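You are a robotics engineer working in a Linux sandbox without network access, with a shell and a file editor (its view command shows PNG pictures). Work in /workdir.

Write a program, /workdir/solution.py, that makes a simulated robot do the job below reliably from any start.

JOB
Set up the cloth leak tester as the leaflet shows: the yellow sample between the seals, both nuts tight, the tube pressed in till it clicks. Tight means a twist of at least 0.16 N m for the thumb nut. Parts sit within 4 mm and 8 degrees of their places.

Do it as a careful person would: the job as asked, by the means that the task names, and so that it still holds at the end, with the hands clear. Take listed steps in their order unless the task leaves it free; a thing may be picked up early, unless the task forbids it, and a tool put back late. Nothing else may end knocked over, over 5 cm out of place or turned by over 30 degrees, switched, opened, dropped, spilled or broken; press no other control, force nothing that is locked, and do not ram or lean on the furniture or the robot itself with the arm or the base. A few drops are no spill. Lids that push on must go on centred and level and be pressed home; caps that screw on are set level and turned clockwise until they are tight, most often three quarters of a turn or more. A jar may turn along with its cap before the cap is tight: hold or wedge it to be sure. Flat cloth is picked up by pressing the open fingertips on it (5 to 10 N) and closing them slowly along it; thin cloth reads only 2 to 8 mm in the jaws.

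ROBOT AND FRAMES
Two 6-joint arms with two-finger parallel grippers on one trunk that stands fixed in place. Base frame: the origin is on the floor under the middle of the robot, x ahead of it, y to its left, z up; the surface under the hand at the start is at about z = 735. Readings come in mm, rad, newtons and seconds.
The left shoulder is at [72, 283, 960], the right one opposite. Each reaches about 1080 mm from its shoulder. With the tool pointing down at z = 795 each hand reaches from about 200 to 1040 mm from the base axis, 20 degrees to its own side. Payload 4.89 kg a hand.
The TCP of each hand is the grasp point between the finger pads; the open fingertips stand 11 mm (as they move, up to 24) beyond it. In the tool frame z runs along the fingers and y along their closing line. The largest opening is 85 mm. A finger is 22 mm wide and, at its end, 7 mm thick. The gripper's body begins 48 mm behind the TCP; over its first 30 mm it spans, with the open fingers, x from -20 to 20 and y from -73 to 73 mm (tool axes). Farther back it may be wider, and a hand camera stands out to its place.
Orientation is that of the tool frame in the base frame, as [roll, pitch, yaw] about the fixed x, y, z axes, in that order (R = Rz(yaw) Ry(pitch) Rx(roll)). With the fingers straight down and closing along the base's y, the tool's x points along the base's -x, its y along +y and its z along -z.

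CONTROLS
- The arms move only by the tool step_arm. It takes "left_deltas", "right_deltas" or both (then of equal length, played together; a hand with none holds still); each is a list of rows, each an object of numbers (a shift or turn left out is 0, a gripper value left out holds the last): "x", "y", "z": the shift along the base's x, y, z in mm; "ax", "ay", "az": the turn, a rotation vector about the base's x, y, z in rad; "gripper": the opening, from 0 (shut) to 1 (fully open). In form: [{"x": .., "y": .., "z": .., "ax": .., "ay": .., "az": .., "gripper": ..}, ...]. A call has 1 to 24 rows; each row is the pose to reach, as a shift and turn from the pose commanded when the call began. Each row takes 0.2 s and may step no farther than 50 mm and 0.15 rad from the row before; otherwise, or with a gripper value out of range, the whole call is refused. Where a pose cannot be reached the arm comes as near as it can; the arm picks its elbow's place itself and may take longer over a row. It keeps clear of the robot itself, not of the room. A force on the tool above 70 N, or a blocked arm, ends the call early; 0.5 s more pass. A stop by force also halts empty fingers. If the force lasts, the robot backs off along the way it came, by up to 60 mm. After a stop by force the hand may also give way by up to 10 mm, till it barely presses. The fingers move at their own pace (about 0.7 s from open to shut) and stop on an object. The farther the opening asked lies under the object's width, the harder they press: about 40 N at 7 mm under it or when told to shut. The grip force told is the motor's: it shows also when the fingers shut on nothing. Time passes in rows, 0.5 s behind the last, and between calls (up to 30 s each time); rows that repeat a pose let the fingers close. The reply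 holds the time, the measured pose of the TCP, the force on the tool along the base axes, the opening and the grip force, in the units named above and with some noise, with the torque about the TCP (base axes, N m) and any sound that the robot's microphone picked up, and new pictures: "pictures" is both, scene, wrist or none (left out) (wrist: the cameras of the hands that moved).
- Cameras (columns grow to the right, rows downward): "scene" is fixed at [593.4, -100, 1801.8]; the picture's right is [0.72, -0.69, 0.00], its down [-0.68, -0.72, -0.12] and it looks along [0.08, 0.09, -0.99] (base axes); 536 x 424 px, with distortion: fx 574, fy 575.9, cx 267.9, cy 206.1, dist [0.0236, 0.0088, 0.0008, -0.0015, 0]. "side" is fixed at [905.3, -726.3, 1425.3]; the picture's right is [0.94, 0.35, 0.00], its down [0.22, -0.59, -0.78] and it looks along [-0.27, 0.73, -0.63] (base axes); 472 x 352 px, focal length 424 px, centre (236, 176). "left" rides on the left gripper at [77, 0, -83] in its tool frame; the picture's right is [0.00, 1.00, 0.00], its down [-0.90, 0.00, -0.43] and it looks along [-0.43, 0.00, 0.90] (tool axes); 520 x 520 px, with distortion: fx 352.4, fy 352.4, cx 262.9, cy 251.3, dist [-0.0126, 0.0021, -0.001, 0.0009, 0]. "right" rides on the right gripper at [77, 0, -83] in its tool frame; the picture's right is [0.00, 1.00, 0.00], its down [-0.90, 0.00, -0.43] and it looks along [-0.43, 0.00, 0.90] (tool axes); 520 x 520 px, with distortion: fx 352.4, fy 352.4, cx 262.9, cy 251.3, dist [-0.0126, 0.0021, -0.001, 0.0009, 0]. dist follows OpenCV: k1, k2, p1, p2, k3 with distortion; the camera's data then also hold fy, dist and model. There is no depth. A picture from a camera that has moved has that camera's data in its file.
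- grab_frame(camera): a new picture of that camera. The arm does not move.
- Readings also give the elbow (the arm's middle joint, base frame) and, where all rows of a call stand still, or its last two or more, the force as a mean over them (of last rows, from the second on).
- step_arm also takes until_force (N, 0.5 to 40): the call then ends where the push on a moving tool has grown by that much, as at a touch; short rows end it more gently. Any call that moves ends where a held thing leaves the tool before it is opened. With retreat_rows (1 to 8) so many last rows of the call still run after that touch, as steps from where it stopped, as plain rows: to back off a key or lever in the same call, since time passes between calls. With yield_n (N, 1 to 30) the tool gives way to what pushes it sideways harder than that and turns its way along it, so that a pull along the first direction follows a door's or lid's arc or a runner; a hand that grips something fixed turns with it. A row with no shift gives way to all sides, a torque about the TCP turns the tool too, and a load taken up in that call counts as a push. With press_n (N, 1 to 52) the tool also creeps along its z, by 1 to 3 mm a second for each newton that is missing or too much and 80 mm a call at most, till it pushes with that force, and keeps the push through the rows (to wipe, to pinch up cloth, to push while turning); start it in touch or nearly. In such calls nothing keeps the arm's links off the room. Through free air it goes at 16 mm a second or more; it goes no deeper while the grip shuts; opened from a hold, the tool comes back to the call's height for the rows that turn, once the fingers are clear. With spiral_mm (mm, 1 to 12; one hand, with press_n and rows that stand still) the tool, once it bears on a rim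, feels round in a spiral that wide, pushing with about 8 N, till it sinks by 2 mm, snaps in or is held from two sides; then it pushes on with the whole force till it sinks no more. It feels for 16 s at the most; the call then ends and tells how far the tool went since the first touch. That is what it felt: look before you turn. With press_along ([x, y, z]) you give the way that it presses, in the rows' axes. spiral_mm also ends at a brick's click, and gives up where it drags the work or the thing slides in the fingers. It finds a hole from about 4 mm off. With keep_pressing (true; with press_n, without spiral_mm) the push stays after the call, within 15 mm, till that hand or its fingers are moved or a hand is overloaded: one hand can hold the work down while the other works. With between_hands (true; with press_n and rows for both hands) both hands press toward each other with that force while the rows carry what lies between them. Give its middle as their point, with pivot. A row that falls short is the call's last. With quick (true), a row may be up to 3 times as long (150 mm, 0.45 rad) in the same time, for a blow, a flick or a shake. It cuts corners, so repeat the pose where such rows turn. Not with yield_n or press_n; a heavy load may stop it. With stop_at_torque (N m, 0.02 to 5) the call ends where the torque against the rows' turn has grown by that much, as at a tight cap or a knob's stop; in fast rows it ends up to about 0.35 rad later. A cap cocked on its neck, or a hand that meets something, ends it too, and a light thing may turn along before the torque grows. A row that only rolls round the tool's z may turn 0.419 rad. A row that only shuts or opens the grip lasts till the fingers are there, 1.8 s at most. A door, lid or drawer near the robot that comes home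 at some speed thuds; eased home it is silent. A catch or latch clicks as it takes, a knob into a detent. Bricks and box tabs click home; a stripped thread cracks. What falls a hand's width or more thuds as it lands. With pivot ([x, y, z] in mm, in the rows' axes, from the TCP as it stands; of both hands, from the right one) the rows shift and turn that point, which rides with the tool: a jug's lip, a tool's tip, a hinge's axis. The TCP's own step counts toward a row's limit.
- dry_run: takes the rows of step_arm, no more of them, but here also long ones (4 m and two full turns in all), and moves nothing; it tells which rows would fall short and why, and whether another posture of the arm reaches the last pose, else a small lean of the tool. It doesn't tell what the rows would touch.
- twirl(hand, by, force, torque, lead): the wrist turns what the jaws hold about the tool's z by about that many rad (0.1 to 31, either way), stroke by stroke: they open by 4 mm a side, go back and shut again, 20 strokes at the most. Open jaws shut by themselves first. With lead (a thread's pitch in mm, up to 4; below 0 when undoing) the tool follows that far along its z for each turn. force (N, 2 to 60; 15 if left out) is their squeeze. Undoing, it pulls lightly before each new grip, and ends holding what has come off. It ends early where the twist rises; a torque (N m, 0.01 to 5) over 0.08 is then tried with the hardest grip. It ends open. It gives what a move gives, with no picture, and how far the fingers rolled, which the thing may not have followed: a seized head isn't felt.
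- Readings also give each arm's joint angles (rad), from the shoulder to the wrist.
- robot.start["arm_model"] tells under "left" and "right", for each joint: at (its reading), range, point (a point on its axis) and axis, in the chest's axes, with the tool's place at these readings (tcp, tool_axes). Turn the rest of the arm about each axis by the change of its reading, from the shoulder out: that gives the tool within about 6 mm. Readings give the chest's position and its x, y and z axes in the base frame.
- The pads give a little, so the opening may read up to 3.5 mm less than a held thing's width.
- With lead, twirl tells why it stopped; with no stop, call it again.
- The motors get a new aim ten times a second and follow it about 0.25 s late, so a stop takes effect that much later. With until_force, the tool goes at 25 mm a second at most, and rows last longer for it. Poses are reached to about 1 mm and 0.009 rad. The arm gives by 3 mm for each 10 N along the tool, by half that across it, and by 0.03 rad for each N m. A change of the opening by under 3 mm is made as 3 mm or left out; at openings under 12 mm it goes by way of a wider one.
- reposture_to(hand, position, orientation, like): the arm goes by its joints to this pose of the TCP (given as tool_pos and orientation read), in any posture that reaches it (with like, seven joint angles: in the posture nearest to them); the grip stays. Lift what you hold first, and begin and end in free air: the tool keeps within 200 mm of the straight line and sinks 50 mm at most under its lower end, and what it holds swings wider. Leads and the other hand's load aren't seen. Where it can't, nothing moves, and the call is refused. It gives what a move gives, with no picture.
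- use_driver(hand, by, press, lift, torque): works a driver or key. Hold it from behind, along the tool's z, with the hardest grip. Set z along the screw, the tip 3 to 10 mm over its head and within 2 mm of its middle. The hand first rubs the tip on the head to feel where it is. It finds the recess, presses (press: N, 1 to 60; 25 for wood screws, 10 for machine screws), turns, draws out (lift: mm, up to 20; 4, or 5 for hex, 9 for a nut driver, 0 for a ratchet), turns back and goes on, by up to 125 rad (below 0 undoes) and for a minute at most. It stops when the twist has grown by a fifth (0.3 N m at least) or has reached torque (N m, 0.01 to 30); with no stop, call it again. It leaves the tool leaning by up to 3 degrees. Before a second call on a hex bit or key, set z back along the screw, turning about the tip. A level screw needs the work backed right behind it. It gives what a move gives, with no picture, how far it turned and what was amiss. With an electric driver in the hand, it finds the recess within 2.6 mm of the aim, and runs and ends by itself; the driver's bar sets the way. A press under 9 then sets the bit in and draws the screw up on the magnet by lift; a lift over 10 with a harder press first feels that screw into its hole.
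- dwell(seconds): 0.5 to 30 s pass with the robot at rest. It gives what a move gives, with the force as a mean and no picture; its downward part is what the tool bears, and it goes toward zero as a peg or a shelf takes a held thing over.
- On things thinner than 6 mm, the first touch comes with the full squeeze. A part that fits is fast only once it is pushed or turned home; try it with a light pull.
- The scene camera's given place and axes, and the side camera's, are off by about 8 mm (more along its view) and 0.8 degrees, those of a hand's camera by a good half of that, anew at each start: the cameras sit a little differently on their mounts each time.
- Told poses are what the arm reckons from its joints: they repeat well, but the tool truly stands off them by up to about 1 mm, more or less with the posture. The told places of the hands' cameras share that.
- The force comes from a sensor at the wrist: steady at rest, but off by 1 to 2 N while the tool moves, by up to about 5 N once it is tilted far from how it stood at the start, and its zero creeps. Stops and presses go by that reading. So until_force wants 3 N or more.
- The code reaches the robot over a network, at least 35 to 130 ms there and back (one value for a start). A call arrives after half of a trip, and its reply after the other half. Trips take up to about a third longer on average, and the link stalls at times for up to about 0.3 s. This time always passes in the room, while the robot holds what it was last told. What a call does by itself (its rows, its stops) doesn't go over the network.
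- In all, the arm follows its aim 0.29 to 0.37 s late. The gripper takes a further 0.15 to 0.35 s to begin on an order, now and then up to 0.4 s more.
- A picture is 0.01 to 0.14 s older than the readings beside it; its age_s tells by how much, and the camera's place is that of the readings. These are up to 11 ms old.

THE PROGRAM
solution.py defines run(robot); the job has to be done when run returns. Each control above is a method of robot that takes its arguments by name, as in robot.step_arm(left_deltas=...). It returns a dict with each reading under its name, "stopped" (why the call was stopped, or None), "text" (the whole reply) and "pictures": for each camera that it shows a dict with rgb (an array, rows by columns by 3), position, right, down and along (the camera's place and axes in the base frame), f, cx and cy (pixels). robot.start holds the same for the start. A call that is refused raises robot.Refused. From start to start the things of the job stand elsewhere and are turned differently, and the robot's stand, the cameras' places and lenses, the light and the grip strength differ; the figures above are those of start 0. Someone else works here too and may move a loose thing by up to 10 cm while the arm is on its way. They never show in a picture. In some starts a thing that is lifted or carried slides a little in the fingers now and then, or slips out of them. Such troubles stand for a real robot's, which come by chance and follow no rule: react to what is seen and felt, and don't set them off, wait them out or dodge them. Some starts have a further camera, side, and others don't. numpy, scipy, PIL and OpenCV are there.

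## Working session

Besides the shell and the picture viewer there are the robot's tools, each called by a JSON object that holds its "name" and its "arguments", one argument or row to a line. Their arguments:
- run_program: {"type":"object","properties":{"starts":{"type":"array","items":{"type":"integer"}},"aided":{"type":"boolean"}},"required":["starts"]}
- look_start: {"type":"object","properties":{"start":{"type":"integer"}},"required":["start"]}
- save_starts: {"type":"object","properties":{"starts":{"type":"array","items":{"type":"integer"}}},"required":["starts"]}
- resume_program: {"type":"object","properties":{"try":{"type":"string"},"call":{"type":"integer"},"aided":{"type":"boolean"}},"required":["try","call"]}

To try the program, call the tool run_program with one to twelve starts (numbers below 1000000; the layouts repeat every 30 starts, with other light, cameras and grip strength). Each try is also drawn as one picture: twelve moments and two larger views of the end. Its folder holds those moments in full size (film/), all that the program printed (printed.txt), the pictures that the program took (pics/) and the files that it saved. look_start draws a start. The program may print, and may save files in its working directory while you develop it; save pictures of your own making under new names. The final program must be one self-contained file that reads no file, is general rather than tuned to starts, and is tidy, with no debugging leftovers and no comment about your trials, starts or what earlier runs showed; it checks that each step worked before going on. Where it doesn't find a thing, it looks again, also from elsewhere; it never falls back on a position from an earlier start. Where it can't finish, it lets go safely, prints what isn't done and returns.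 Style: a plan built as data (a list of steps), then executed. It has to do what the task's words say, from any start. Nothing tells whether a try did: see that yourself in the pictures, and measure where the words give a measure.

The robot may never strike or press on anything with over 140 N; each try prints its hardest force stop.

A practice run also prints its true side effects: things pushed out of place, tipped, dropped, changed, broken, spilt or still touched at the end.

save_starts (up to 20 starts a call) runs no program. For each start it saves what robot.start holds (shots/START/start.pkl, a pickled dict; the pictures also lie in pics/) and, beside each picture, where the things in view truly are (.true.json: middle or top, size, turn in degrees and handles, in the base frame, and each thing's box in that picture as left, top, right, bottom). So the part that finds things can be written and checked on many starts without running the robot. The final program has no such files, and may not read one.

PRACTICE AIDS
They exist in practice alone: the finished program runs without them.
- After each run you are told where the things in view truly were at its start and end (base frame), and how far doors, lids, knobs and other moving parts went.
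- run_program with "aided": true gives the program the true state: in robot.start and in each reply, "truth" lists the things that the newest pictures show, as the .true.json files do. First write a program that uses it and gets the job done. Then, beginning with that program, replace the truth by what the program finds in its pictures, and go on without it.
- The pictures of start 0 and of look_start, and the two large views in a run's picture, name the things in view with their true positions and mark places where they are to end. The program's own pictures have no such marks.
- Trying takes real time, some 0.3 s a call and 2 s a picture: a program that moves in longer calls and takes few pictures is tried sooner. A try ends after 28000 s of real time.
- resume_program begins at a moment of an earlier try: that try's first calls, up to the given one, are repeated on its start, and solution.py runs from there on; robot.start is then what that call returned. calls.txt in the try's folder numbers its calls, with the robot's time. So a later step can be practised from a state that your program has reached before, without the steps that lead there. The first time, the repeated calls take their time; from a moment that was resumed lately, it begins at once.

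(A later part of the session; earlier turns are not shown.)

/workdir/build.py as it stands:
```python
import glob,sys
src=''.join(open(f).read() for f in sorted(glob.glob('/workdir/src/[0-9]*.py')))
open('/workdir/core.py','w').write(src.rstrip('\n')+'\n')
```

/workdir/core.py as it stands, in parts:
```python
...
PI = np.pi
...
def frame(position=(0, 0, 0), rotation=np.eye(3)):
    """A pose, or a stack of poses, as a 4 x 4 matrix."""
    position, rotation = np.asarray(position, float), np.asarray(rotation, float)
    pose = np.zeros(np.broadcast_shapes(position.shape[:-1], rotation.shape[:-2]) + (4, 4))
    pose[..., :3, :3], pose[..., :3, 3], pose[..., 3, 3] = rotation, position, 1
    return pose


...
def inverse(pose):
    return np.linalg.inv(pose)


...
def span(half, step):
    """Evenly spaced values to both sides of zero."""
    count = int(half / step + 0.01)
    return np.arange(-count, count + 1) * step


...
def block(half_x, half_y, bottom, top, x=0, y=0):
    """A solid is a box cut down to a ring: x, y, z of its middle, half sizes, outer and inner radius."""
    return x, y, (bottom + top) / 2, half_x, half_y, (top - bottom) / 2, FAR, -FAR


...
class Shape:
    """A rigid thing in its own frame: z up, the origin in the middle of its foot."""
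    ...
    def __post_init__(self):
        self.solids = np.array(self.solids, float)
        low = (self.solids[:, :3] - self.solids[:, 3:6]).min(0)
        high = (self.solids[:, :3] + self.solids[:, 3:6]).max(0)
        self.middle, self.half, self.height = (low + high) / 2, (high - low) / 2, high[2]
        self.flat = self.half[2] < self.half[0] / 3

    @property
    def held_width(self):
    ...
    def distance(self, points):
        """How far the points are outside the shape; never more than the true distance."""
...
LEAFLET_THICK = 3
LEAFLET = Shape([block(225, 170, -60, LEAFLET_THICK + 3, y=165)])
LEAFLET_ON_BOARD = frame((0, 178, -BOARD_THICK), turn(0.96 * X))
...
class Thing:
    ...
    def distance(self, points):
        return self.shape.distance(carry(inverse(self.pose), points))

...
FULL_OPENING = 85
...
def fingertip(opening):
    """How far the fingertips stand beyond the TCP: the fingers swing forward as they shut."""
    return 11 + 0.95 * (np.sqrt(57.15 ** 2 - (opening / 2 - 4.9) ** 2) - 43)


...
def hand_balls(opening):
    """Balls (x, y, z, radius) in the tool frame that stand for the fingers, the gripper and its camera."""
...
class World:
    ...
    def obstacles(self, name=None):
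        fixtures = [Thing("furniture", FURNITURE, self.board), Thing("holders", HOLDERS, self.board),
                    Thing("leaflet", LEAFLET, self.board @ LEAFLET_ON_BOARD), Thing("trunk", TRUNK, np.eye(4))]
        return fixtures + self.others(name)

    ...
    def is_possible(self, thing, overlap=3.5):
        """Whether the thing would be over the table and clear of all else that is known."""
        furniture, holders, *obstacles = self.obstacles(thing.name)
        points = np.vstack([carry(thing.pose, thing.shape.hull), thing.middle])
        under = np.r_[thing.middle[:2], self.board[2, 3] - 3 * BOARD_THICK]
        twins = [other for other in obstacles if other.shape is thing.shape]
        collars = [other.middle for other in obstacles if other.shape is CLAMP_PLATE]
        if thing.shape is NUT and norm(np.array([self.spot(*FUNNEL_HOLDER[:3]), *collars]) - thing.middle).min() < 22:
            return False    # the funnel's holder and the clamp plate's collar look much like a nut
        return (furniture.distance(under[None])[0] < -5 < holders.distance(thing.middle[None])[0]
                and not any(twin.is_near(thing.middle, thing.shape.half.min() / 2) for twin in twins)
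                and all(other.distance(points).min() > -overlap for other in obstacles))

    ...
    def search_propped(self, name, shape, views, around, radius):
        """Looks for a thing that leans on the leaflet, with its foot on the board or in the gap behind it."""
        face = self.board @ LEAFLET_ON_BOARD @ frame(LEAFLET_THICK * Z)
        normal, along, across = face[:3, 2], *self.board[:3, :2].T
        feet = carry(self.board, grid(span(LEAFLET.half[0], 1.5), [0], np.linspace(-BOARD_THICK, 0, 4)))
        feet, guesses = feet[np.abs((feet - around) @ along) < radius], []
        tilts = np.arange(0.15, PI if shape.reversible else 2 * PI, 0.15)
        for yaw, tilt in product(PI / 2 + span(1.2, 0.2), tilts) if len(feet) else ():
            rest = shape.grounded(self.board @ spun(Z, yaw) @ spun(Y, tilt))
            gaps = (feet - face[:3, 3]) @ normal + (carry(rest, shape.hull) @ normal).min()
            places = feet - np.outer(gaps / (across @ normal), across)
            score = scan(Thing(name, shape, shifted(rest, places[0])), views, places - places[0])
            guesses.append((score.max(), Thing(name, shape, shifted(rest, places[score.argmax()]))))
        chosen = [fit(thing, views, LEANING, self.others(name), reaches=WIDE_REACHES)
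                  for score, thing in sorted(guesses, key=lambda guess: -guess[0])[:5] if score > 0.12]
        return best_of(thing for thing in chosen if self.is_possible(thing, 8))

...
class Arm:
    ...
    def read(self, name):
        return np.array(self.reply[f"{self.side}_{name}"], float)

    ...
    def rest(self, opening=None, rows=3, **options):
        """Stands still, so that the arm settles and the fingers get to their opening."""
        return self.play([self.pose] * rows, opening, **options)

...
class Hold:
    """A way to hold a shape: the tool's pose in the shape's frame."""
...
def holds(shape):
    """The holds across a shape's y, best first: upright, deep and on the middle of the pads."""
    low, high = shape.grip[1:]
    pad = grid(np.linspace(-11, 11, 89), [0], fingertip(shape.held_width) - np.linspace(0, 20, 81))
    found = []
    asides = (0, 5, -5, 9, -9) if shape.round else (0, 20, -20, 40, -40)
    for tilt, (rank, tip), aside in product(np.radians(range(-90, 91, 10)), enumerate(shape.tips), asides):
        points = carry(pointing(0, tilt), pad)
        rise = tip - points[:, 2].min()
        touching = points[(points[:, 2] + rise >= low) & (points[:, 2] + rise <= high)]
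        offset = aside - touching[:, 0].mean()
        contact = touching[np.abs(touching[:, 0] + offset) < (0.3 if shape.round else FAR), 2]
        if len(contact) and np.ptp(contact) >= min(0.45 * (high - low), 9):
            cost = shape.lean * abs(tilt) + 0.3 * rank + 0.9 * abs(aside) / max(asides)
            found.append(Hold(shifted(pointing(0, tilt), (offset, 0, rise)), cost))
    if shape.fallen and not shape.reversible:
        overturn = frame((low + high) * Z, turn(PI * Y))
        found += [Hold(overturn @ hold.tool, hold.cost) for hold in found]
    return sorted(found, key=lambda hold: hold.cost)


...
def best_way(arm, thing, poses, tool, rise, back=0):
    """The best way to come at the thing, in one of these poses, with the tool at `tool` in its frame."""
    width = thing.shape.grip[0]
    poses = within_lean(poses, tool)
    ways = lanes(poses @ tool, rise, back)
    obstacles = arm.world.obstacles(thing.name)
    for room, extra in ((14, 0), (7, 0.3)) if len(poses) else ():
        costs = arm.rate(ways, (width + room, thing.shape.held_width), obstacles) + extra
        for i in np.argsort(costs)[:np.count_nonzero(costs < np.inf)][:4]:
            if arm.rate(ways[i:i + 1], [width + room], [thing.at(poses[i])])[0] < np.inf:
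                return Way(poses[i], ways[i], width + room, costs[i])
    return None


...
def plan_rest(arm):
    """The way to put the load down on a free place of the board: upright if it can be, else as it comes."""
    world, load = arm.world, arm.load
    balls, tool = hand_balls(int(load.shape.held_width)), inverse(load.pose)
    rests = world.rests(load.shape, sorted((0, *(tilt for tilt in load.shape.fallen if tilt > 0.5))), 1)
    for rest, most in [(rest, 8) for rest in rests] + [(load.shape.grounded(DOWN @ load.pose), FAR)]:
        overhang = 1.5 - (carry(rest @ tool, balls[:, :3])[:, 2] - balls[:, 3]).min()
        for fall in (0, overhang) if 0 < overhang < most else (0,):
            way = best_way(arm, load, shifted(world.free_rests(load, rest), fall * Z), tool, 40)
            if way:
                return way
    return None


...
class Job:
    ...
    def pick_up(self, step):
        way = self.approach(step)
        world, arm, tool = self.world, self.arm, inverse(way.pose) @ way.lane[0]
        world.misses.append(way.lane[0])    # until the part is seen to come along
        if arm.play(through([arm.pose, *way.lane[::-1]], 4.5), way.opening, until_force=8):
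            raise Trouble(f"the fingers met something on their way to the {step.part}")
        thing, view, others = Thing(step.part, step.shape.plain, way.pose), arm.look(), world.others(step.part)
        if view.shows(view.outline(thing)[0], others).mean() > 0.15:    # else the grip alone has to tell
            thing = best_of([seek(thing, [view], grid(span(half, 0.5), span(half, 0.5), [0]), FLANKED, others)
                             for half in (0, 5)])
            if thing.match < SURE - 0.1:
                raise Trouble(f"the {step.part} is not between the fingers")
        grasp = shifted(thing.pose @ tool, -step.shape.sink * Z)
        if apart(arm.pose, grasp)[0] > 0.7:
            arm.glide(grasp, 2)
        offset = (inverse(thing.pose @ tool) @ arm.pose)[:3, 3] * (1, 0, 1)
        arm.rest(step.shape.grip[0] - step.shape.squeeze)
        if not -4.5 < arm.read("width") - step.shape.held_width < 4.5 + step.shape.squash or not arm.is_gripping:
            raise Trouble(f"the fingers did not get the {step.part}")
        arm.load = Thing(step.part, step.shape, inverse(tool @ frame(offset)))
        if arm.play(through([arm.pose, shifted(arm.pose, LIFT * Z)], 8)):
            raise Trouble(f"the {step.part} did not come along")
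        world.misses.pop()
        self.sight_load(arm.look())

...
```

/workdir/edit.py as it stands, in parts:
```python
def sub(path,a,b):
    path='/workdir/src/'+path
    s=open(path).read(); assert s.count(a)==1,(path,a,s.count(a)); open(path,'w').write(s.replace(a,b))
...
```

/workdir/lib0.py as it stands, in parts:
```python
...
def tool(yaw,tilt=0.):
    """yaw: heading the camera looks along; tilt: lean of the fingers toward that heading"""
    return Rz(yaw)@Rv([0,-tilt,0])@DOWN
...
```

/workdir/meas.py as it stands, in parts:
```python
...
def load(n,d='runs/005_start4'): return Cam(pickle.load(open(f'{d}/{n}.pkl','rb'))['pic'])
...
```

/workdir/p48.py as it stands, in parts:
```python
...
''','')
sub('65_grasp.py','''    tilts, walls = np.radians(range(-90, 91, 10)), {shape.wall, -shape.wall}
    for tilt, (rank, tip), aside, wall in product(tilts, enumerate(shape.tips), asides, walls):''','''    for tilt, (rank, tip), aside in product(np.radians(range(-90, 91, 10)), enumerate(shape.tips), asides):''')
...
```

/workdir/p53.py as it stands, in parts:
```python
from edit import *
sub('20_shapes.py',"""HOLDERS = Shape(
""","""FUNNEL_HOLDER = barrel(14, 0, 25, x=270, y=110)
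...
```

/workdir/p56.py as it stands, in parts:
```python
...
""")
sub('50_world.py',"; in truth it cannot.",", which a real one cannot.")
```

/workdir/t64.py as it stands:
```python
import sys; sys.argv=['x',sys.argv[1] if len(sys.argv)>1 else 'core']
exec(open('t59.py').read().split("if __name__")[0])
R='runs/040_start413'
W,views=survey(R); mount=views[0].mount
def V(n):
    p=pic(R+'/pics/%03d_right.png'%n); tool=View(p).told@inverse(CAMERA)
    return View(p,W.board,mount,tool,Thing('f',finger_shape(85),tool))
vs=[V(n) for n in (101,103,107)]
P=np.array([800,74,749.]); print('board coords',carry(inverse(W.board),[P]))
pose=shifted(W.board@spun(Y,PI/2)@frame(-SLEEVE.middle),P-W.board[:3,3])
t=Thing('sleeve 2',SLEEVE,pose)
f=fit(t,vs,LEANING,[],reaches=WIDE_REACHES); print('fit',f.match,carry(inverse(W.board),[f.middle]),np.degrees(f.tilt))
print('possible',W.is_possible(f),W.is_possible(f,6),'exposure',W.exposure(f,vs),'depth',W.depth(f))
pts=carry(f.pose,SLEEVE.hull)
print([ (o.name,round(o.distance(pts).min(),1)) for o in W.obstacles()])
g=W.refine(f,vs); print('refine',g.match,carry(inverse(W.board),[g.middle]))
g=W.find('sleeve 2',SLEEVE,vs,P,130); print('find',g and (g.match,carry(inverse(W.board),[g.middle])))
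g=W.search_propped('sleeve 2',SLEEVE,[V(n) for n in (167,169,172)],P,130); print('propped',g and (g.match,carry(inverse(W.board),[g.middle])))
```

```bash
cd /workdir && cat src/60_arm.py src/70_job.py; cat mk362.py resume_solution.py harness.py; sed -n 85,110p runs/040_start413/calls.txt | cut -c1-200
```

```text
# ------------------------------------------------------------------------------------------ motion

TUCKED = np.array([0, -0.5, 1.9, 1.4, PI / 2, 0])
PARKED = np.array([-1.75, -0.1, 0.95, 0.85, PI / 2, 0])
HEADROOM = 165      # the empty hand stays this high over the board, clear even of what was moved unseen
FELL_SHORT = "the arm fell short"
LOW_CARRY = 50      # a part is carried this low where the way is clear, so that it cannot fall far


def pointing(yaw, tilt=0):
    """Fingers down and leaning by `tilt` toward the heading `yaw`, with the camera behind them."""
    return spun(Z, yaw) @ spun(Y, -tilt) @ DOWN


def blend(start, end, shares):
    shares = np.asarray(shares)[:, None]
    rotation = turn(shares * turn_of(end[:3, :3] @ start[:3, :3].T)) @ start[:3, :3]
    return frame(start[:3, 3] + shares * (end[:3, 3] - start[:3, 3]), rotation)


def eased(length):
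    """Shares of a way of so many full rows, with gentle first and last rows."""
    speeds = np.ones(int(np.ceil(length)) + 2)
    speeds[[0, -2, -1]] = 0.5, 0.5, 0.2
    speeds = np.r_[speeds, [0.15]]
    return np.cumsum(speeds) / speeds.sum()


def through(poses, pace):
    """Rows that lead from the first pose through the others, by at most `pace` mm a row."""
    legs = []
    for start, end in zip(poses, poses[1:]):
        distance, angle = apart(start, end)
        count = max(int(np.ceil(max(distance / pace, angle / 0.05) - 0.05)), 1)
        legs.append(blend(start, end, np.arange(1, count + 1) / count))
    return np.concatenate(legs)


class Arm:
    """One arm with its gripper and camera. Every move starts from the pose that was last measured."""

    def __init__(self, robot, side, world):
        self.robot, self.side, self.world = robot, side, world
        self.reply = robot.start
        self.linkage = Linkage(robot.start["arm_model"][side], np.array(robot.start["chest position"]))
        self.mount = np.eye(4)
        self.load = None        # the thing in the fingers, with its pose in the tool frame
        self.is_calibrated, self.is_fit = False, True
        _, (centres,), radii = self.linkage.forward(PARKED[None])
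        balls = [*zip(centres, radii + 30), (self.linkage.shoulder, 130)]
        mirrored = Shape([barrel(r, z - r, z + r, x=x, y=-y) for (x, y, z), r in balls])
        self.neighbour = Thing("parked arm", mirrored, np.eye(4))

    def read(self, name):
        return np.array(self.reply[f"{self.side}_{name}"], float)

    @property
    def pose(self):
        return frame(self.read("tool_pos"), Rotation.from_euler("xyz", self.read("orientation")).as_matrix())

    @property
    def joints(self):
        return np.delete(self.read("joint angles"), 2)

    @property
    def opening(self):
        return int(np.clip(np.round(self.read("width")), 0, FULL_OPENING))

    @property
    def held(self):
        return self.load.at(self.pose @ self.load.pose)

    @property
    def is_gripping(self):
        return self.read("grasp_force") > 2

    def command(self, control, **arguments):
        try:
            self.reply = getattr(self.robot, control)(**arguments)
        except self.robot.Refused as refusal:
            raise Trouble(f"{control} was refused: {refusal}") from refusal
        self.world.sounds += [line for line in self.reply["text"].splitlines() if line.startswith("heard")]
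        if self.load and (not self.is_gripping or "left the tool" in (self.reply["stopped"] or "")):
            dropped, self.load = self.held, None
            self.world.lose(dropped)
            raise Trouble(f"the {dropped.name} slipped out of the fingers")
        return self.reply

    def rows(self, poses, opening=None):
        here, rows = self.pose, []
        for pose in poses:
            change = np.r_[pose[:3, 3] - here[:3, 3], turn_of(pose[:3, :3] @ here[:3, :3].T)]
            rows.append(dict(zip(("x", "y", "z", "ax", "ay", "az"), map(float, change))))
            if opening is not None:
                rows[-1]["gripper"] = float(np.clip(opening / FULL_OPENING, 0, 1))
        return {f"{self.side}_deltas": rows}

    def play(self, poses, opening=None, **options):
        """Runs through the poses. Tells why it stopped early, if it did."""
        for part in np.array_split(poses, -(-len(poses) // 24)):
            if self.command("step_arm", **self.rows(part, opening), **options)["stopped"]:
                return self.reply["stopped"]
            if "press_n" not in options and apart(self.pose, part[-1])[0] > 9:
                return FELL_SHORT
        return None

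    def glide(self, pose, pace=25, opening=None, **options):
        """Goes straight to the pose, by at most `pace` mm a row. Tells why it stopped early, if it did."""
        distance, angle = apart(self.pose, pose)
        return self.play(blend(self.pose, pose, eased(max(distance / pace, angle / 0.1))), opening, **options)

    def rest(self, opening=None, rows=3, **options):
        """Stands still, so that the arm settles and the fingers get to their opening."""
        return self.play([self.pose] * rows, opening, **options)

    def rise(self, height):
        """Goes straight up by that much, or as far as the arm reaches."""
        poses = shifted(self.pose, np.outer(np.linspace(0, height, 13), Z))
        return self.glide(poses[max(np.append(self.linkage.joints(poses)[1], False).argmin() - 1, 0)], 10)

    def look(self):
        self.rest(rows=1, pictures="wrist")
        fingers = Thing("fingers", finger_shape(self.opening), self.pose)
        return View(self.reply["pictures"][self.side], self.world.board, self.mount, self.pose, fingers)

    def gaps(self, joints, opening, obstacles, load=None, reach=30):
        """For each row of joint angles, the gaps from the balls of arm, hand and load to the obstacles."""
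        tools, centres, radii = self.linkage.forward(joints)
        balls = hand_balls(int(opening))
        if load is not None:
            hull = carry(load.pose, load.shape.hull)
            balls = np.vstack([balls, np.c_[hull, np.zeros(len(hull))]])
        centres, radii = np.concatenate([centres, carry(tools, balls[:, :3])], 1), np.r_[radii, balls[:, 3]]
        gaps = np.full(centres.shape[:2], float(reach))
        radii = np.broadcast_to(radii, gaps.shape)
        for thing in [*obstacles, self.neighbour]:
            near = thing.is_near(centres, radii + reach)
            gaps[near] = np.minimum(gaps[near], thing.distance(centres[near]) - radii[near])
        return gaps, radii[0]

    def rate(self, lanes, openings, obstacles):
        """What it costs to lead the hand along each lane of poses; infinite where that cannot be done."""
        joints, within = self.linkage.joints(lanes.reshape(-1, 4, 4))
        joints, costs = joints.reshape(len(lanes), -1, 6), np.full(len(lanes), np.inf)
        able = within.reshape(len(lanes), -1).all(1) & (np.ptp(joints, axis=1).max(1) < 1)
        if able.any():
            joints = joints[able]
            strain = np.maximum(0.6 - joints[..., 2].min(1), 0) + np.maximum(np.abs(joints[:, 0, 5]) - 2.6, 0) / 2
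            strain += 0.9 * angle_between(lanes[able, 0, :3, 2], -Z) ** 3
            costs[able] = strain + 0.03 * np.abs(joints[:, -1] - self.joints).max(1)
            for miss in self.world.misses:
                change = np.abs(inverse(miss) @ lanes[:, 0])
                costs += 0.3 * ((norm(change[:, :3, 3]) < 15) & (change[:, 1, 1] > 0.85) & (change[:, 2, 2] > 0.97))
            for opening, stops in zip(openings, (joints, joints[:, :1])):
                gaps, radii = self.gaps(stops.reshape(-1, 6), opening, obstacles, reach=16)
                gaps = gaps.reshape(len(joints), -1, len(radii)).min(1)
                crowding = np.exp(-np.maximum(gaps, 0) / np.where(radii > 0, 5, 1.5))
                costs[able] += np.where(gaps.min(1) > 0.5, 0.15 * crowding.max(1) + 0.002 * crowding.sum(1), np.inf)
        return costs

    def climb(self, joints, height, draw_in=0):
        """Joint angles that lead straight up until hand and load are that high, and then toward the shoulder."""
        pose = self.linkage.forward(joints[None])[0][0]
        points = hand_balls(0)[:, :3]
        if self.load:
            points = np.vstack([points, carry(self.load.pose, self.load.shape.hull)])
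        inward = unit((self.linkage.shoulder - pose[:3, 3]) * (1, 1, 0))
        ups = np.linspace(0, max(height - carry(pose, points)[:, 2].min(), 0), 7)[1:]
        steps = [joints]
        for up, least in [(up, 0) for up in ups] + [(ups[-1], least) for least in range(50, draw_in, 50)]:
            choices, within = self.linkage.joints(shifted(pose, up * Z + np.outer(np.arange(least, 300, 5), inward)))
            steps += list(choices[within & (np.abs(choices[:, 5] - joints[5]) < 1)][:1])
        return steps

    def route(self, goal, opening):
        """Joint angles, close together, that lead to the goal over whatever is or may be on the table."""
        start, board = self.linkage.joints(self.pose[None])[0][0], self.world.board[2, 3]
        heights = board + np.arange(LOW_CARRY if self.load else HEADROOM, 480, 30)
        tucks = [TUCKED + end * (1, 0, 0, 0, 0, 1) for end in (start, goal)]
        routes = [[start, goal]] if apart(*self.linkage.forward(np.array([start, goal]))[0])[0] < 60 else []
        if np.abs([start, goal] - PARKED).max(1).min() > 0.1:
            routes += [self.climb(start, height) + self.climb(goal, height)[::-1] for height in heights]
        if self.load:       # it may have been taken from under the tester's plates
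            asides, within = self.linkage.joints(shifted(self.pose, 50 * spun(Z, span(PI, PI / 4)[1:])[:, :3, 0]))
            descent = self.climb(goal, board + 150)[::-1]
            routes += [[start] + self.climb(aside, board + 150) + descent for aside in asides[within]]
        routes += [self.climb(start, board + 270, draw_in) + tucks + self.climb(goal, board + 270, draw_in)[::-1]
                   for draw_in in (0, 200)]
        obstacles = self.world.obstacles(self.load and self.load.name)
        best = (-FAR, None)
        for route in routes:
            legs = zip(route, route[1:])
            path = np.vstack([np.linspace(a, b, 2 + int(np.abs(a - b).max() / 0.015)) for a, b in legs])
            gaps = self.gaps(path, opening, obstacles, self.load)[0].min(1)
            gone = np.r_[0, np.cumsum(np.abs(np.diff(path, axis=0)).max(1))]
            wanted = np.minimum(22, np.minimum(gaps[0] - 2 + 40 * gone, gaps[-1] - 2 + 40 * (gone[-1] - gone)))
            if (gaps - wanted).min() >= 0:
                return path
            if gaps.min() > min(3, gaps[0] - 2, gaps[-1] - 2):
                best = max(best, ((gaps - wanted).min(), path), key=lambda pair: pair[0])
        if best[1] is None:
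            raise NoWay("there is no clear way for the arm")
        return best[1]

    def travel(self, goal, opening=None):
        """Goes through free air to a tool pose or to joint angles."""
        if goal.ndim == 2:
            (goal,), (within,) = self.linkage.joints(goal[None])
            if not within:
                raise NoWay("a pose is out of reach")
        path = self.route(goal, max(self.opening, opening or 0))
        poses = self.linkage.forward(path)[0]
        distances, angles = apart(poses[1:], poses[:-1])
        lengths = np.r_[0, np.cumsum(np.maximum(distances / (20 if self.load else 42), angles / 0.125) + 1e-9)]
        path = np.stack([np.interp(eased(lengths[-1]) * lengths[-1], lengths, joint) for joint in path.T], 1)
        stopped = self.play(self.linkage.forward(path)[0], opening)
        if stopped == FELL_SHORT:
            raise NoWay(stopped)
        if stopped:
            raise Trouble(f"the arm was stopped on its way: {stopped}")

    def convey(self, goal):
        """Carries the load to a tool pose: as far as it can low and over bare board, and only then up and in."""
        start, end = self.held.middle, self.load.at(goal @ self.load.pose).middle
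        low = self.world.board[2, 3] + LOW_CARRY - carry(goal @ self.load.pose, self.load.shape.hull)[:, 2].min()
        shifts = grid(span(150, 30), span(150, 30), [min(low, 0)])
        corners, risk = [start, end + shifts, end + shifts * (1, 1, 0), end], 0
        for a, b, weight in zip(corners, corners[1:], (1, 2, 2)):
            room = self.world.room(np.linspace(a + 0 * b, b + 0 * a, 20), self.load.name) - self.load.shape.half[1]
            risk = risk + weight * norm(b - a) * (1 + 5 * np.clip(1.3 - room / 35, 0, 1).mean(0))
        gates, within = self.linkage.joints(shifted(goal, shifts))
        within &= self.gaps(gates, self.opening, self.world.obstacles(self.load.name), self.load)[0].min(1) > 22
        best = np.where(within, risk, np.inf).argmin()
        if within[best] and norm(end - start) > 130 and norm(shifts[best]) > 40:
            with suppress(NoWay):
                self.travel(gates[best])
        self.travel(goal)

    def outlook(self, target, distance, wish):
        """Joint angles at which the camera looks at the target, turned as nearly as wished as it can be."""
        tools = pointing(*grid(np.radians(np.arange(0, 360, 10)), np.radians(np.arange(-40, 51, 5))).T)
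        tools[:, :3, 3] = target - carry(tools @ CAMERA, [distance * unit(np.array([0, -0.15, 1]))])[:, 0]
        joints, within = self.linkage.joints(tools)
        costs = apart(tools, wish)[1] + 0.02 * np.abs(joints - self.joints).max(1)
        choices = joints[[i for i in np.argsort(costs) if within[i]][:200]]
        if len(choices):
            choices = choices[self.gaps(choices, FULL_OPENING, self.world.obstacles())[0].min(1) > 25]
        if not len(choices):
            raise NoWay("the camera cannot be brought there")
        return choices[0]


# ---------------------------------------------------------------------------------------- the plan

@dataclass(frozen=True)
class Step:
    action: str         # the method of Job that carries it out
    part: str
    shape: Shape
    host: str           # what the part goes onto
    seat: tuple         # where its foot ends up, in the host's frame
    depth: float        # how far it is guided before it gets there
    slack: float = 2.5  # how far above its seat it may be left by this step
    drop: float = 0     # how far it may sink by itself, if the fingertips touch down before it does
    pecks: int = 1      # at how many spots it is brought down, if it is caught
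    spirals: int = 3    # and how often it feels round about at each

    @property
    def rise(self):
        """From how high above its seat the part is brought down."""
        return max(self.depth + 10, 40)


PLAN = [
    Step("put", "cup", CUP, "base", (0, 0, 17), 4.5),
    Step("put", "sleeve 1", SLEEVE, "base", (RODS[0], 0, 15.3), 108),
    Step("put", "sleeve 2", SLEEVE, "base", (RODS[1], 0, 15.3), 108),
    Step("put", "well plate", WELL_PLATE, "base", (0, 0, 70.5), 52.5),
    Step("put", "seal 1", SEAL, "well plate", (0, 0, 8.5), 21, slack=3.5, drop=2),
    Step("put", "hoop", HOOP, "well plate", (0, 0, 14.7), 15),
    Step("put", "seal 2", SEAL, "well plate", (0, 0, 23.7), 6, slack=3.5, drop=2),
    Step("put", "clamp plate", CLAMP_PLATE, "base", (0, 0, 100.5), 22.5),
    Step("put", "nut 1", NUT, "base", (RODS[0], 0, 108.5), 14.5, slack=11),
    Step("tighten", "nut 1", NUT, "base", (RODS[0], 0, 108.5), 14.5),
    Step("put", "nut 2", NUT, "base", (RODS[1], 0, 108.5), 14.5, slack=11),
    Step("tighten", "nut 2", NUT, "base", (RODS[1], 0, 108.5), 14.5),
    Step("tighten", "nut 1", NUT, "base", (RODS[0], 0, 108.5), 14.5),
    Step("put", "tube", TUBE, "clamp plate", (0, 0, 8.5), 15.5, slack=5, pecks=19, spirals=0),
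    Step("press", "tube", TUBE, "clamp plate", (0, 0, 8.5), 15.5),
    Step("put", "funnel", FUNNEL, "tube", (0, 0, 129), 21, slack=3.5),
]
PUTS = {step.part: step for step in PLAN if step.action == "put"}
import sys,pickle; sys.argv=['x','core']
from t59 import *
folder='runs/038_start362'
W,views=survey(folder); mount=views[0].mount
for step in sorted(PUTS.values(),key=lambda s:-s.shape.half.prod()): W.things[step.part]=W.find(step.part,step.shape,views)
job=Job.__new__(Job); job.world=W
for s in PLAN[:4]: W.things[s.part]=Thing(s.part,s.shape,job.seat(s))
pickle.dump(dict(board=W.board,mount=mount,things={n:t.pose for n,t in W.things.items()},load=None,seated={s.part:(i,0) for i,s in enumerate(PLAN[:3])}),open(folder+'/v000.pkl','wb'))
for f in sorted(glob.glob(folder+'/pics/1[2-4]*.json')): print(f[-14:-11],end=' ')
import sys; sys.path.insert(0,'/workdir')
import core, harness
from core import *
CASES={'032_start275':(313,8,10),'032_start274':(238,10,12),'032_start273':(303,10,12),'032_start285':(167,3,4)}
def run(robot):
    t=robot.start['t']
    name='032_start285' if t<600 else '032_start274' if t<785 else '032_start275' if t<880 else '032_start273'
    call,a,b=CASES[name]; job=harness.resume(robot,name,call)
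    if name.endswith('285'):
        job.arm.load=None; job.world.things.pop('well plate'); job.world.lost['well plate']=job.world.spot(-120,-98,110)
    for step in PLAN[a:b]: job.persist(lambda n: job.carry_out(step))
    job.withdraw()
"""dev logging around the robot"""
import sys, pickle, re, time, json, traceback
import numpy as np
import core
from core import *
np.set_printoptions(suppress=True,linewidth=220,precision=2)
DROP={}; SEED=0
LOG=None; T0=time.time()
def log(*a):
    global LOG
    if LOG is None: LOG=open('log.txt','a')
    print(*a,file=LOG,flush=True)
STD=('t:','left_','right_','chest','right joints allow','left joints allow','stopped')
def short(t):
    return re.sub(r'; the commanded pose.*','',t).replace('stopped in ','').replace(' (right hand)','').replace('the force on the tool changed by as much as was asked','force')
class Spy:
    def __init__(s,robot):
        s.r=robot; s.start=robot.start; s.Refused=robot.Refused; s.last=robot.start; s.n=0; s.job=None; s.truth=robot.start.get('truth')
    def meddle(s,name,k):
        '''practice only: opens the fingers part way through a carry'''
        arm=s.job.arm
        if not arm.load: s.left=None; return
        if name!='step_arm' or len(k)>1: return
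        if s.__dict__.get('left') is None:
            rng=s.__dict__.setdefault('rng',np.random.default_rng(int(s.start['pictures']['scene']['rgb'].sum())+SEED))
            seen=s.__dict__.setdefault('seen',set()); n=arm.load.name
            p=DROP.get(n.split()[0],DROP.get('*',0)) if n not in seen else 0; seen.add(n)
            s.left=rng.uniform(40,340) if rng.random()<p else 1e9
        rows=k[arm.side+'_deltas']; P=np.array([[0,0,0]]+[[r[a] for a in 'xyz'] for r in rows]); gone=np.cumsum(norm(np.diff(P,axis=0)))
        if gone[-1]>s.left:
            i=int(np.searchsorted(gone,s.left)); del rows[i+2:]
            for r in rows[max(i-1,0):]: r['gripper']=min(arm.load.shape.grip[0]+12,85)/85
            rows+=[dict(rows[-1])]*min(2,24-len(rows))
            log('   DROP',arm.load.name,'at',board_xyz(s.job,arm.held.middle+P[min(i+1,len(P)-1)]))
        s.left-=gone[-1]
    def __getattr__(s,name):
        fn=getattr(s.r,name)
        def call(**k):
            s.n+=1
            if DROP: s.meddle(name,k)
            try: rep=fn(**k)
            except s.r.Refused as e:
                log(s.n,name,'REFUSED',e); raise
            if rep.get('truth'): s.truth=rep['truth']
            if 'right_tool_pos' not in rep: log(s.n,name); return rep
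            h='left' if 'left_deltas' in k or k.get('hand')=='left' else 'right'
            p0=np.array(s.last[h+'_tool_pos']); p=np.array(rep[h+'_tool_pos'])
            rows=k.get(h+'_deltas'); opt={a:b for a,b in k.items() if 'deltas' not in a}
            d=np.array([rows[-1][a] for a in 'xyz']) if rows else np.zeros(3)
            g=rows[-1].get('gripper') if rows else None
            extra=' | '.join(l for l in rep['text'].split('\n') if l and not l.startswith(STD+('stops so','hardest')))
            log(f"{s.n}{'L' if h=='left' else ''} t{rep['t']:.0f} w{time.time()-T0:.0f}",name if name!='step_arm' else f'{len(rows or [])}r',opt or '','' if g is None else f'g{g*85:.0f}','d',d.round(1),'err',(p-p0-d).round(1),'z',p[2],'F',np.array(rep[h+'_wrist_force']),'w',rep[h+'_width'],rep[h+'_grasp_force'],('STOP '+short(rep['stopped'])) if rep['stopped'] else '',extra[:400])
            s.last=rep
            return rep
        return call
def board_xyz(job,p): return carry(inverse(job.world.board),[p])[0].round(1)
def wrap(cls,name,after):
    old=getattr(cls,name)
    def new(*a,**k):
        r=old(*a,**k); after(r,*a,**k); return r
    setattr(cls,name,new)
def install(robot):
    spy=Spy(robot); shots=[]
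    def looked(v,arm):
        shots.append(1)
        pickle.dump(dict(pic=v.picture,pose=arm.pose,opening=arm.opening,mount=arm.mount.copy(),side=arm.side,mounts={a.side:(a.mount.copy(),a.is_calibrated) for a in (spy.job.arm,spy.job.idle)},lost=dict(arm.world.lost),board=arm.world.board.copy(),
            things={n:t.pose.copy() for n,t in arm.world.things.items() if t},load=arm.load and (arm.load.name,arm.load.pose.copy()),truth=spy.truth,seated={n:(PLAN.index(x[0]) if x[0] in PLAN else None,x[1]) for n,x in spy.job.seated.items()}),open(f'v{spy.n:03d}.pkl','wb'))
    wrap(Arm,'look',looked)
    oldfit=core.fit; depth=[0]
    def fit_(thing,views,doubt,*a,**k):
        r=oldfit(thing,views,doubt,*a,**k)
        caller=sys._getframe(1).f_code.co_name
        if caller in('<listcomp>','<genexpr>','seek'): caller=sys._getframe(2).f_code.co_name
        if caller not in('seek','refine','calibrate','follow','<listcomp>','sight_load'):
            Rt=spy.job.arm.pose[:3,:3]
            log(f'   fit[{caller}]',thing.name,'%.2f'%r.match,'tool d',((r.middle-thing.middle)@Rt).round(2),'deg',np.degrees(turn_of(r.pose[:3,:3]@thing.pose[:3,:3].T)@Rt).round(1))
        return r
    core.fit=fit_
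    for name in ('carry_out','locate','set_down','recover','look_closely','swap','survey','review'):
        def deco(old,name):
            def new(self,*a,**k):
                log('=====' if name=='carry_out' else '  --',name,*[getattr(x,'action','')+' '+x.part for x in a if hasattr(x,'part')]); return old(self,*a,**k)
            return new
        setattr(Job,name,deco(getattr(Job,name),name))
    wrap(Job,'get_bearings',lambda r,j,*a:log('board',j.world.board[:3,3],'mount',j.arm.mount[:3,3],' '.join(f'{n}:{t.match:.2f}' for n,t in j.world.things.items())))
    wrap(Job,'calibrate_camera',lambda r,j,*a:log('   calibrated',j.arm.side,j.arm.mount[:3,3],np.degrees(turn_of(j.arm.mount[:3,:3])),j.world.base.pose[:3,3]))
    wrap(Job,'plan_pick',lambda r,j,st:log('   pick',j.arm.side,'cost %.1f'%r.cost,'hand tilt %.0f'%np.degrees(angle_between(r.lane[0][:3,2],-Z)),'hold tilt %.0f'%np.degrees(angle_between(r.lane[0][:3,2],-r.pose[:3,2]))) if r.cost>0.9 else 0)
    wrap(Job,'follow',lambda r,j,n,v:log('   follow',n,'%.2f'%j.world.things[n].match,board_xyz(j,j.world.things[n].middle),'tilt %.0f'%np.degrees(j.world.things[n].tilt)))
    wrap(Job,'look_closely',lambda r,*a:log('   found',r and '%.2f %s tilt %.0f'%(r.match,board_xyz(a[0],r.middle),np.degrees(r.tilt))))
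    wrap(Job,'sight_seated',lambda r,j,s,v:log('   seated',s.part,'%.2f'%r.match,np.round(j.height(s,r),1)))
    wrap(Job,'lower',lambda r,j,*a:log('   lowered to',(inverse(j.world.base.pose)@j.arm.held.pose)[:3,3]))
    oldsl=Job.sight_load
    def sl(j,v):
        a=j.arm.held; oldsl(j,v); b=j.arm.held; Rt=j.arm.pose[:3,:3]
        log('   load',a.name,'%.2f'%agreement(b,[v],j.world.others(a.name)),'d',((b.middle-a.middle)@Rt).round(2),'deg',np.degrees(turn_of(b.pose[:3,:3]@a.pose[:3,:3].T)@Rt).round(1))
    Job.sight_load=sl
    oldinit=Job.__init__
    def init(self,robot): oldinit(self,robot); spy.job=self
    Job.__init__=init
    def say(*a): print(f't{spy.last["t"]:.0f}',*a); log('!!!',*a)
    core.print=say
    return spy

def restore(robot,path):
    """a job with the state saved at a look"""
    spy=install(robot); job=spy.job=Job(spy); d=pickle.load(open(path,'rb')); W=job.world
    if d.get('side')=='left': job.arm,job.idle=job.idle,job.arm
    for a in (job.arm,job.idle):
        if 'mounts' in d: a.mount[:],a.is_calibrated=d['mounts'][a.side]
    W.lost=d.get('lost',{}); job.arm.is_calibrated=True
    W.board[:]=d['board']; job.arm.mount[:]=d['mount']; shapes={s.part:s.shape for s in PLAN}; shapes['base']=BASE
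    for n,p in d['things'].items(): W.things[n]=Thing(n,shapes[n],p)
    job.seated={n:(PLAN[x[0]],x[1]) for n,x in d.get('seated',{}).items()}
    if d['load']: job.arm.load=Thing(d['load'][0],shapes[d['load'][0]],d['load'][1])
    return job
def resume(robot,run,call):
    import devutil
    if 'arm_model' not in robot.start:
        s=devutil.start(int(run.split('start')[1])); robot.start['arm_model']=s['arm_model']; robot.start.setdefault('chest position',s['chest position'])
    return restore(robot,f'/workdir/runs/{run}/v{call:03d}.pkl')
85 260.6 s step_arm
86 263.3 s step_arm
87 264.4 s step_arm
88 267.1 s step_arm
89 268.1 s step_arm
90 271.0 s step_arm
91 272.0 s step_arm
92 290.1 s step_arm
93 291.2 s step_arm
94 295.7 s step_arm
95 300.1 s step_arm
96 301.2 s step_arm
97 306.9 s step_arm
98 307.9 s step_arm
99 331.7 s step_arm
100 332.7 s step_arm
101 335.0 s step_arm
102 336.0 s step_arm
103 338.7 s step_arm
104 339.7 s step_arm
105 342.5 s step_arm
106 343.5 s step_arm
107 346.2 s step_arm
108 347.2 s step_arm
109 350.0 s step_arm
110 351.0 s step_arm
```

```bash
cd /workdir && cp -r src src_v10 && cat edit.py && grep -n "held_width\|grip\[" src/*.py && cat > p57.py <<'E'
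from edit import *
sub('20_shapes', '''    @property
    def held_width(self):
        return self.grip[0] - self.squash - 0.5
''', '''    def width(self, tool):
        """Its width between the jaws of a tool that has this pose in its frame: across it, or from end to end."""
        return self.height if abs(tool[2, 1]) > 0.7 else self.grip[0]
''')
sub('20_shapes', '''        self.flat = self.half[2] < self.half[0] / 3
''', '''        self.flat = self.half[2] < self.half[0] / 3
        self.give = self.squash + 0.5       # by so much the jaws read less than its width
''')
sub('20_shapes', '''LEAFLET = Shape([block(225, 170, -60, LEAFLET_THICK + 3, y=165)])''',
 '''LEAFLET_MARGIN = 3      # the hand keeps so much farther off it
LEAFLET = Shape([block(225, 170, -60, LEAFLET_THICK + LEAFLET_MARGIN, y=165)])''')
sub('50_world', '''        furniture, holders, *obstacles = self.obstacles(thing.name)''', '''        furniture, holders, leaflet, *obstacles = self.obstacles(thing.name)''')
sub('50_world', '''                and all(other.distance(points).min() > -overlap for other in obstacles))''',
'''                and leaflet.distance(points).min() > -overlap - LEAFLET_MARGIN
                and all(other.distance(points).min() > -overlap for other in obstacles))''')
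sub('50_world', '''        tilts = np.arange(0.15, PI if shape.reversible else 2 * PI, 0.15)
        for yaw, tilt in product(PI / 2 + span(1.2, 0.2), tilts) if len(feet) else ():''',
'''        tilts = np.arange(1, 20 if shape.reversible else 40) * PI / 20
        for yaw, tilt in product(np.arange(16) * PI / 16, tilts) if len(feet) else ():''')
sub('50_world', '''self.is_possible(thing, 8))''', '''self.is_possible(thing, 5))''')
sub('65_grasp', '''fingertip(shape.held_width) - np.linspace''', '''fingertip(shape.grip[0] - shape.give) - np.linspace''')
sub('65_grasp', '''    return sorted(found, key=lambda hold: hold.cost)
''', '''    return sorted(found + end_holds(shape), key=lambda hold: hold.cost)


def end_holds(shape):
    """The holds from end to end on a shape that lies on its side, with no room for a finger beside it."""
    if PI / 2 not in shape.fallen or shape.height > FULL_OPENING - 14:
        return []
    found = []
    for (rank, beyond), aside, side in product(enumerate((6, 3, 0)), (0, 4, -4, 8, -8), (1, -1)):
        position = fingertip(shape.height) - beyond, aside, shape.height / 2
        found.append(Hold(frame(position, np.c_[-side * Y, side * Z, -X]), 4 + 0.3 * rank + 0.05 * abs(aside)))
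    return found
''')
sub('65_grasp', '''    width = thing.shape.grip[0]
''', '''    width = thing.shape.width(tool)
''')
sub('65_grasp', '''(width + room, thing.shape.held_width)''', '''(width + room, width - thing.shape.give)''')
sub('65_grasp', '''    balls, tool = hand_balls(int(load.shape.held_width)), inverse(load.pose)''', '''    balls, tool = hand_balls(arm.opening), inverse(load.pose)''')
sub('80_run', '''        arm.rest(step.shape.grip[0] - step.shape.squeeze)
        if not -4.5 < arm.read("width") - step.shape.held_width < 4.5 + step.shape.squash or not arm.is_gripping:
''', '''        arm.rest(step.shape.width(tool) - step.shape.squeeze)
        if not -4.5 - step.shape.give < arm.read("width") - step.shape.width(tool) < 4 or not arm.is_gripping:
''')
E
python3 p57.py && python3 build.py && diff core.py core_v10.py | grep -c '^[<>]'
```

```text
def sub(path,a,b):
    path='/workdir/src/'+path
    s=open(path).read(); assert s.count(a)==1,(path,a,s.count(a)); open(path,'w').write(s.replace(a,b))
def between(path,a,b,new):
    """replace from the start of a up to the start of b"""
    path='/workdir/src/'+path
    s=open(path).read(); assert s.count(a)==1,(path,a,s.count(a)); i=s.index(a); j=s.index(b,i+1) if b else len(s)
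    open(path,'w').write(s[:i]+new+s[j:])
src/20_shapes.py:59:    def held_width(self):
src/20_shapes.py:60:        return self.grip[0] - self.squash - 0.5
src/65_grasp.py:17:    low, high = shape.grip[1:]
src/65_grasp.py:18:    pad = grid(np.linspace(-11, 11, 89), [0], fingertip(shape.held_width) - np.linspace(0, 20, 81))
src/65_grasp.py:75:    width = thing.shape.grip[0]
src/65_grasp.py:80:        costs = arm.rate(ways, (width + room, thing.shape.held_width), obstacles) + extra
src/65_grasp.py:105:    balls, tool = hand_balls(int(load.shape.held_width)), inverse(load.pose)
src/80_run.py:300:        arm.rest(step.shape.grip[0] - step.shape.squeeze)
src/80_run.py:301:        if not -4.5 < arm.read("width") - step.shape.held_width < 4.5 + step.shape.squash or not arm.is_gripping:
src/80_run.py:315:        widths = arm.read("width") - np.array([1, 0.2, 1.8]) if shape.squash else [shape.grip[0]]
src/80_run.py:316:        squashes = [np.diag([1, width / shape.grip[0], 1, 1]) for width in widths]Traceback (most recent call last):
  File "/workdir/p57.py", line 2, in <module>
    sub('20_shapes', '''    @property
    ~~~^^^^^^^^^^^^^^^^^^^^^^^^^^^^^^
        def held_width(self):
        ^^^^^^^^^^^^^^^^^^^^^
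    ...<3 lines>...
            return self.height if abs(tool[2, 1]) > 0.7 else self.grip[0]
            ^^^^^^^^^^^^^^^^^^^^^^^^^^^^^^^^^^^^^^^^^^^^^^^^^^^^^^^^^^^^^
    ''')
    ^^^^
  File "/workdir/edit.py", line 3, in sub
    s=open(path).read(); assert s.count(a)==1,(path,a,s.count(a)); open(path,'w').write(s.replace(a,b))
      ~~~~^^^^^^
FileNotFoundError: [Errno 2] No such file or directory: '/workdir/src/20_shapes'
```

```bash
cd /workdir && python3 - <<'E'
import re
s=open('p57.py').read()
s=re.sub(r"sub\('(\d\d_[a-z]+)'",r"sub('\1.py'",s)
s=s.replace("'''    balls, tool = hand_balls(arm.opening), inverse(load.pose)'''","'''    tool = inverse(load.pose)\n    balls = hand_balls(int(load.shape.width(tool) - load.shape.give))'''")
open('p57.py','w').write(s)
E
python3 p57.py && python3 build.py && diff core.py core_v10.py | grep -c '^[<>]'; OMP_NUM_THREADS=1 python3 t64.py; sed -n 1,60p fake.py; cat inject_solution.py dev_solution.py
```

```text
45
board coords [[-136.5  173.4    4.3]]
fit 0.7147955822118762 [[-137.3  173.     1.8]] 89.97873689041838
possible True True exposure 0.46153846153846156 depth 1.0257128709513381
[('furniture', np.float64(-1.0)), ('holders', np.float64(35.1)), ('leaflet', np.float64(-4.4)), ('trunk', np.float64(593.3)), ('base', np.float64(92.5))]
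refine 0.7137738342949485 [[-137.3  173.     1.8]]
find (np.float64(0.5510172329195109), array([[-137.3,  173. ,    1.8]]))
propped (np.float64(0.7329982458304152), array([[-136.5,  173.1,    2.4]]))
"""kinematic dry run of the whole job with true poses"""
import sys,time,core
from core import *
import t6, devutil as D
class Fake:
    class Refused(Exception): pass
    def __init__(s,i):
        s.start=D.start(i); s.rep=dict(s.start); s.rep.update(text='',stopped=None); s.t=0; s.job=None; s.maxstep=0; s.carried=[]
    def step_arm(s,**k):
        h='left' if 'left_deltas' in k else 'right'; rows=k[h+'_deltas']; r=s.rep=dict(s.rep); r['stopped']=None; r['text']=''
        arm=next(a for a in (s.job.arm,s.job.idle) if a.side==h)
        P=np.array([[0]*6]+[[w[a] for a in('x','y','z','ax','ay','az')] for w in rows])
        if norm(np.diff(P[:,:3],axis=0)).max()>50 or max(norm(turn_of(turn(b)@turn(a).T)) for a,b in zip(P[:-1,3:],P[1:,3:]))>.15: raise s.Refused('step')
        pose=frame(arm.pose[:3,3]+P[-1,:3],turn(P[-1,3:])@arm.pose[:3,:3]); s.t+=.2*len(rows)+.6
        if k.get('until_force') in(5,6): pose[2,3]+=6; r['stopped']='force'
        if k.get('press_n',0)>20: r['text']='heard: snap'
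        r[h+'_tool_pos']=pose[:3,3]; r[h+'_orientation']=Rotation.from_matrix(pose[:3,:3]).as_euler('xyz')
        j,ok=arm.linkage.joints(pose[None]); r[h+'_joint angles']=np.insert(j[0],2,0)
        if not ok[0]: print('  beyond limits',j.round(2))
        if 'gripper' in rows[-1]:
            g=rows[-1]['gripper']*85; sh=s.shape; grip=sh and abs(g-(sh.grip[0]-sh.squeeze))<.01
            r[h+'_width']=sh.held_width if grip else g; r[h+'_grasp_force']=30 if grip else 0
        return r
    def twirl(s,**k): s.rep=dict(s.rep,stopped='twist'); return s.rep
def dry(i,hook=None):
    f=Fake(i); f.shape=None; J=f.job=Job(f); W=t6.world(i); J.world.board[:]=W.board; J.world.things=W.things; J.arm.is_calibrated=True
    J.idle.travel(PARKED); n=[len(J.survey(k)) for k in (0,1)]
    J.calibrate_camera([]); out=[]
    if hook: hook(J)
    for s in PLAN:
        if s.part not in W.things or s.host not in W.things: continue
        f.shape=s.shape; t=f.t
        try: J.carry_out(s)
        except Trouble as e: print(' ',i,s.part,e); break
        out.append(J.arm.side[0])
    J.withdraw(); print(i,n,''.join(out),'t%.0f'%f.t,f.cal,flush=True)
class V:
    def shows(s,*a): return np.ones(1)
    def outline(s,*a): return [0]
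Arm.look=lambda s:V()
def _fit(t,*a,**k): t=t.at(t.pose); t.match=.9; return t
core.fit=_fit; core.seek=_fit
def _cal(base,views,*a): _cal.n.append(len(views)); return base.pose
_cal.n=Fake.cal=[]; core.calibrate=_cal
Job.follow=Job.sight_load=Job.sight_host=lambda *a:None
if __name__=='__main__':
    for i in map(int,sys.argv[1:]): _cal.n.clear(); dry(i)
import sys; sys.path.insert(0,'/workdir')
import core, harness
harness.DROP.update({'*':0.55,'well':0.3,'clamp':0.3})
def run(robot):
    core.run(harness.install(robot))
import sys; sys.path.insert(0,'/workdir')
import core, harness
def run(robot):
    core.run(harness.install(robot))
```

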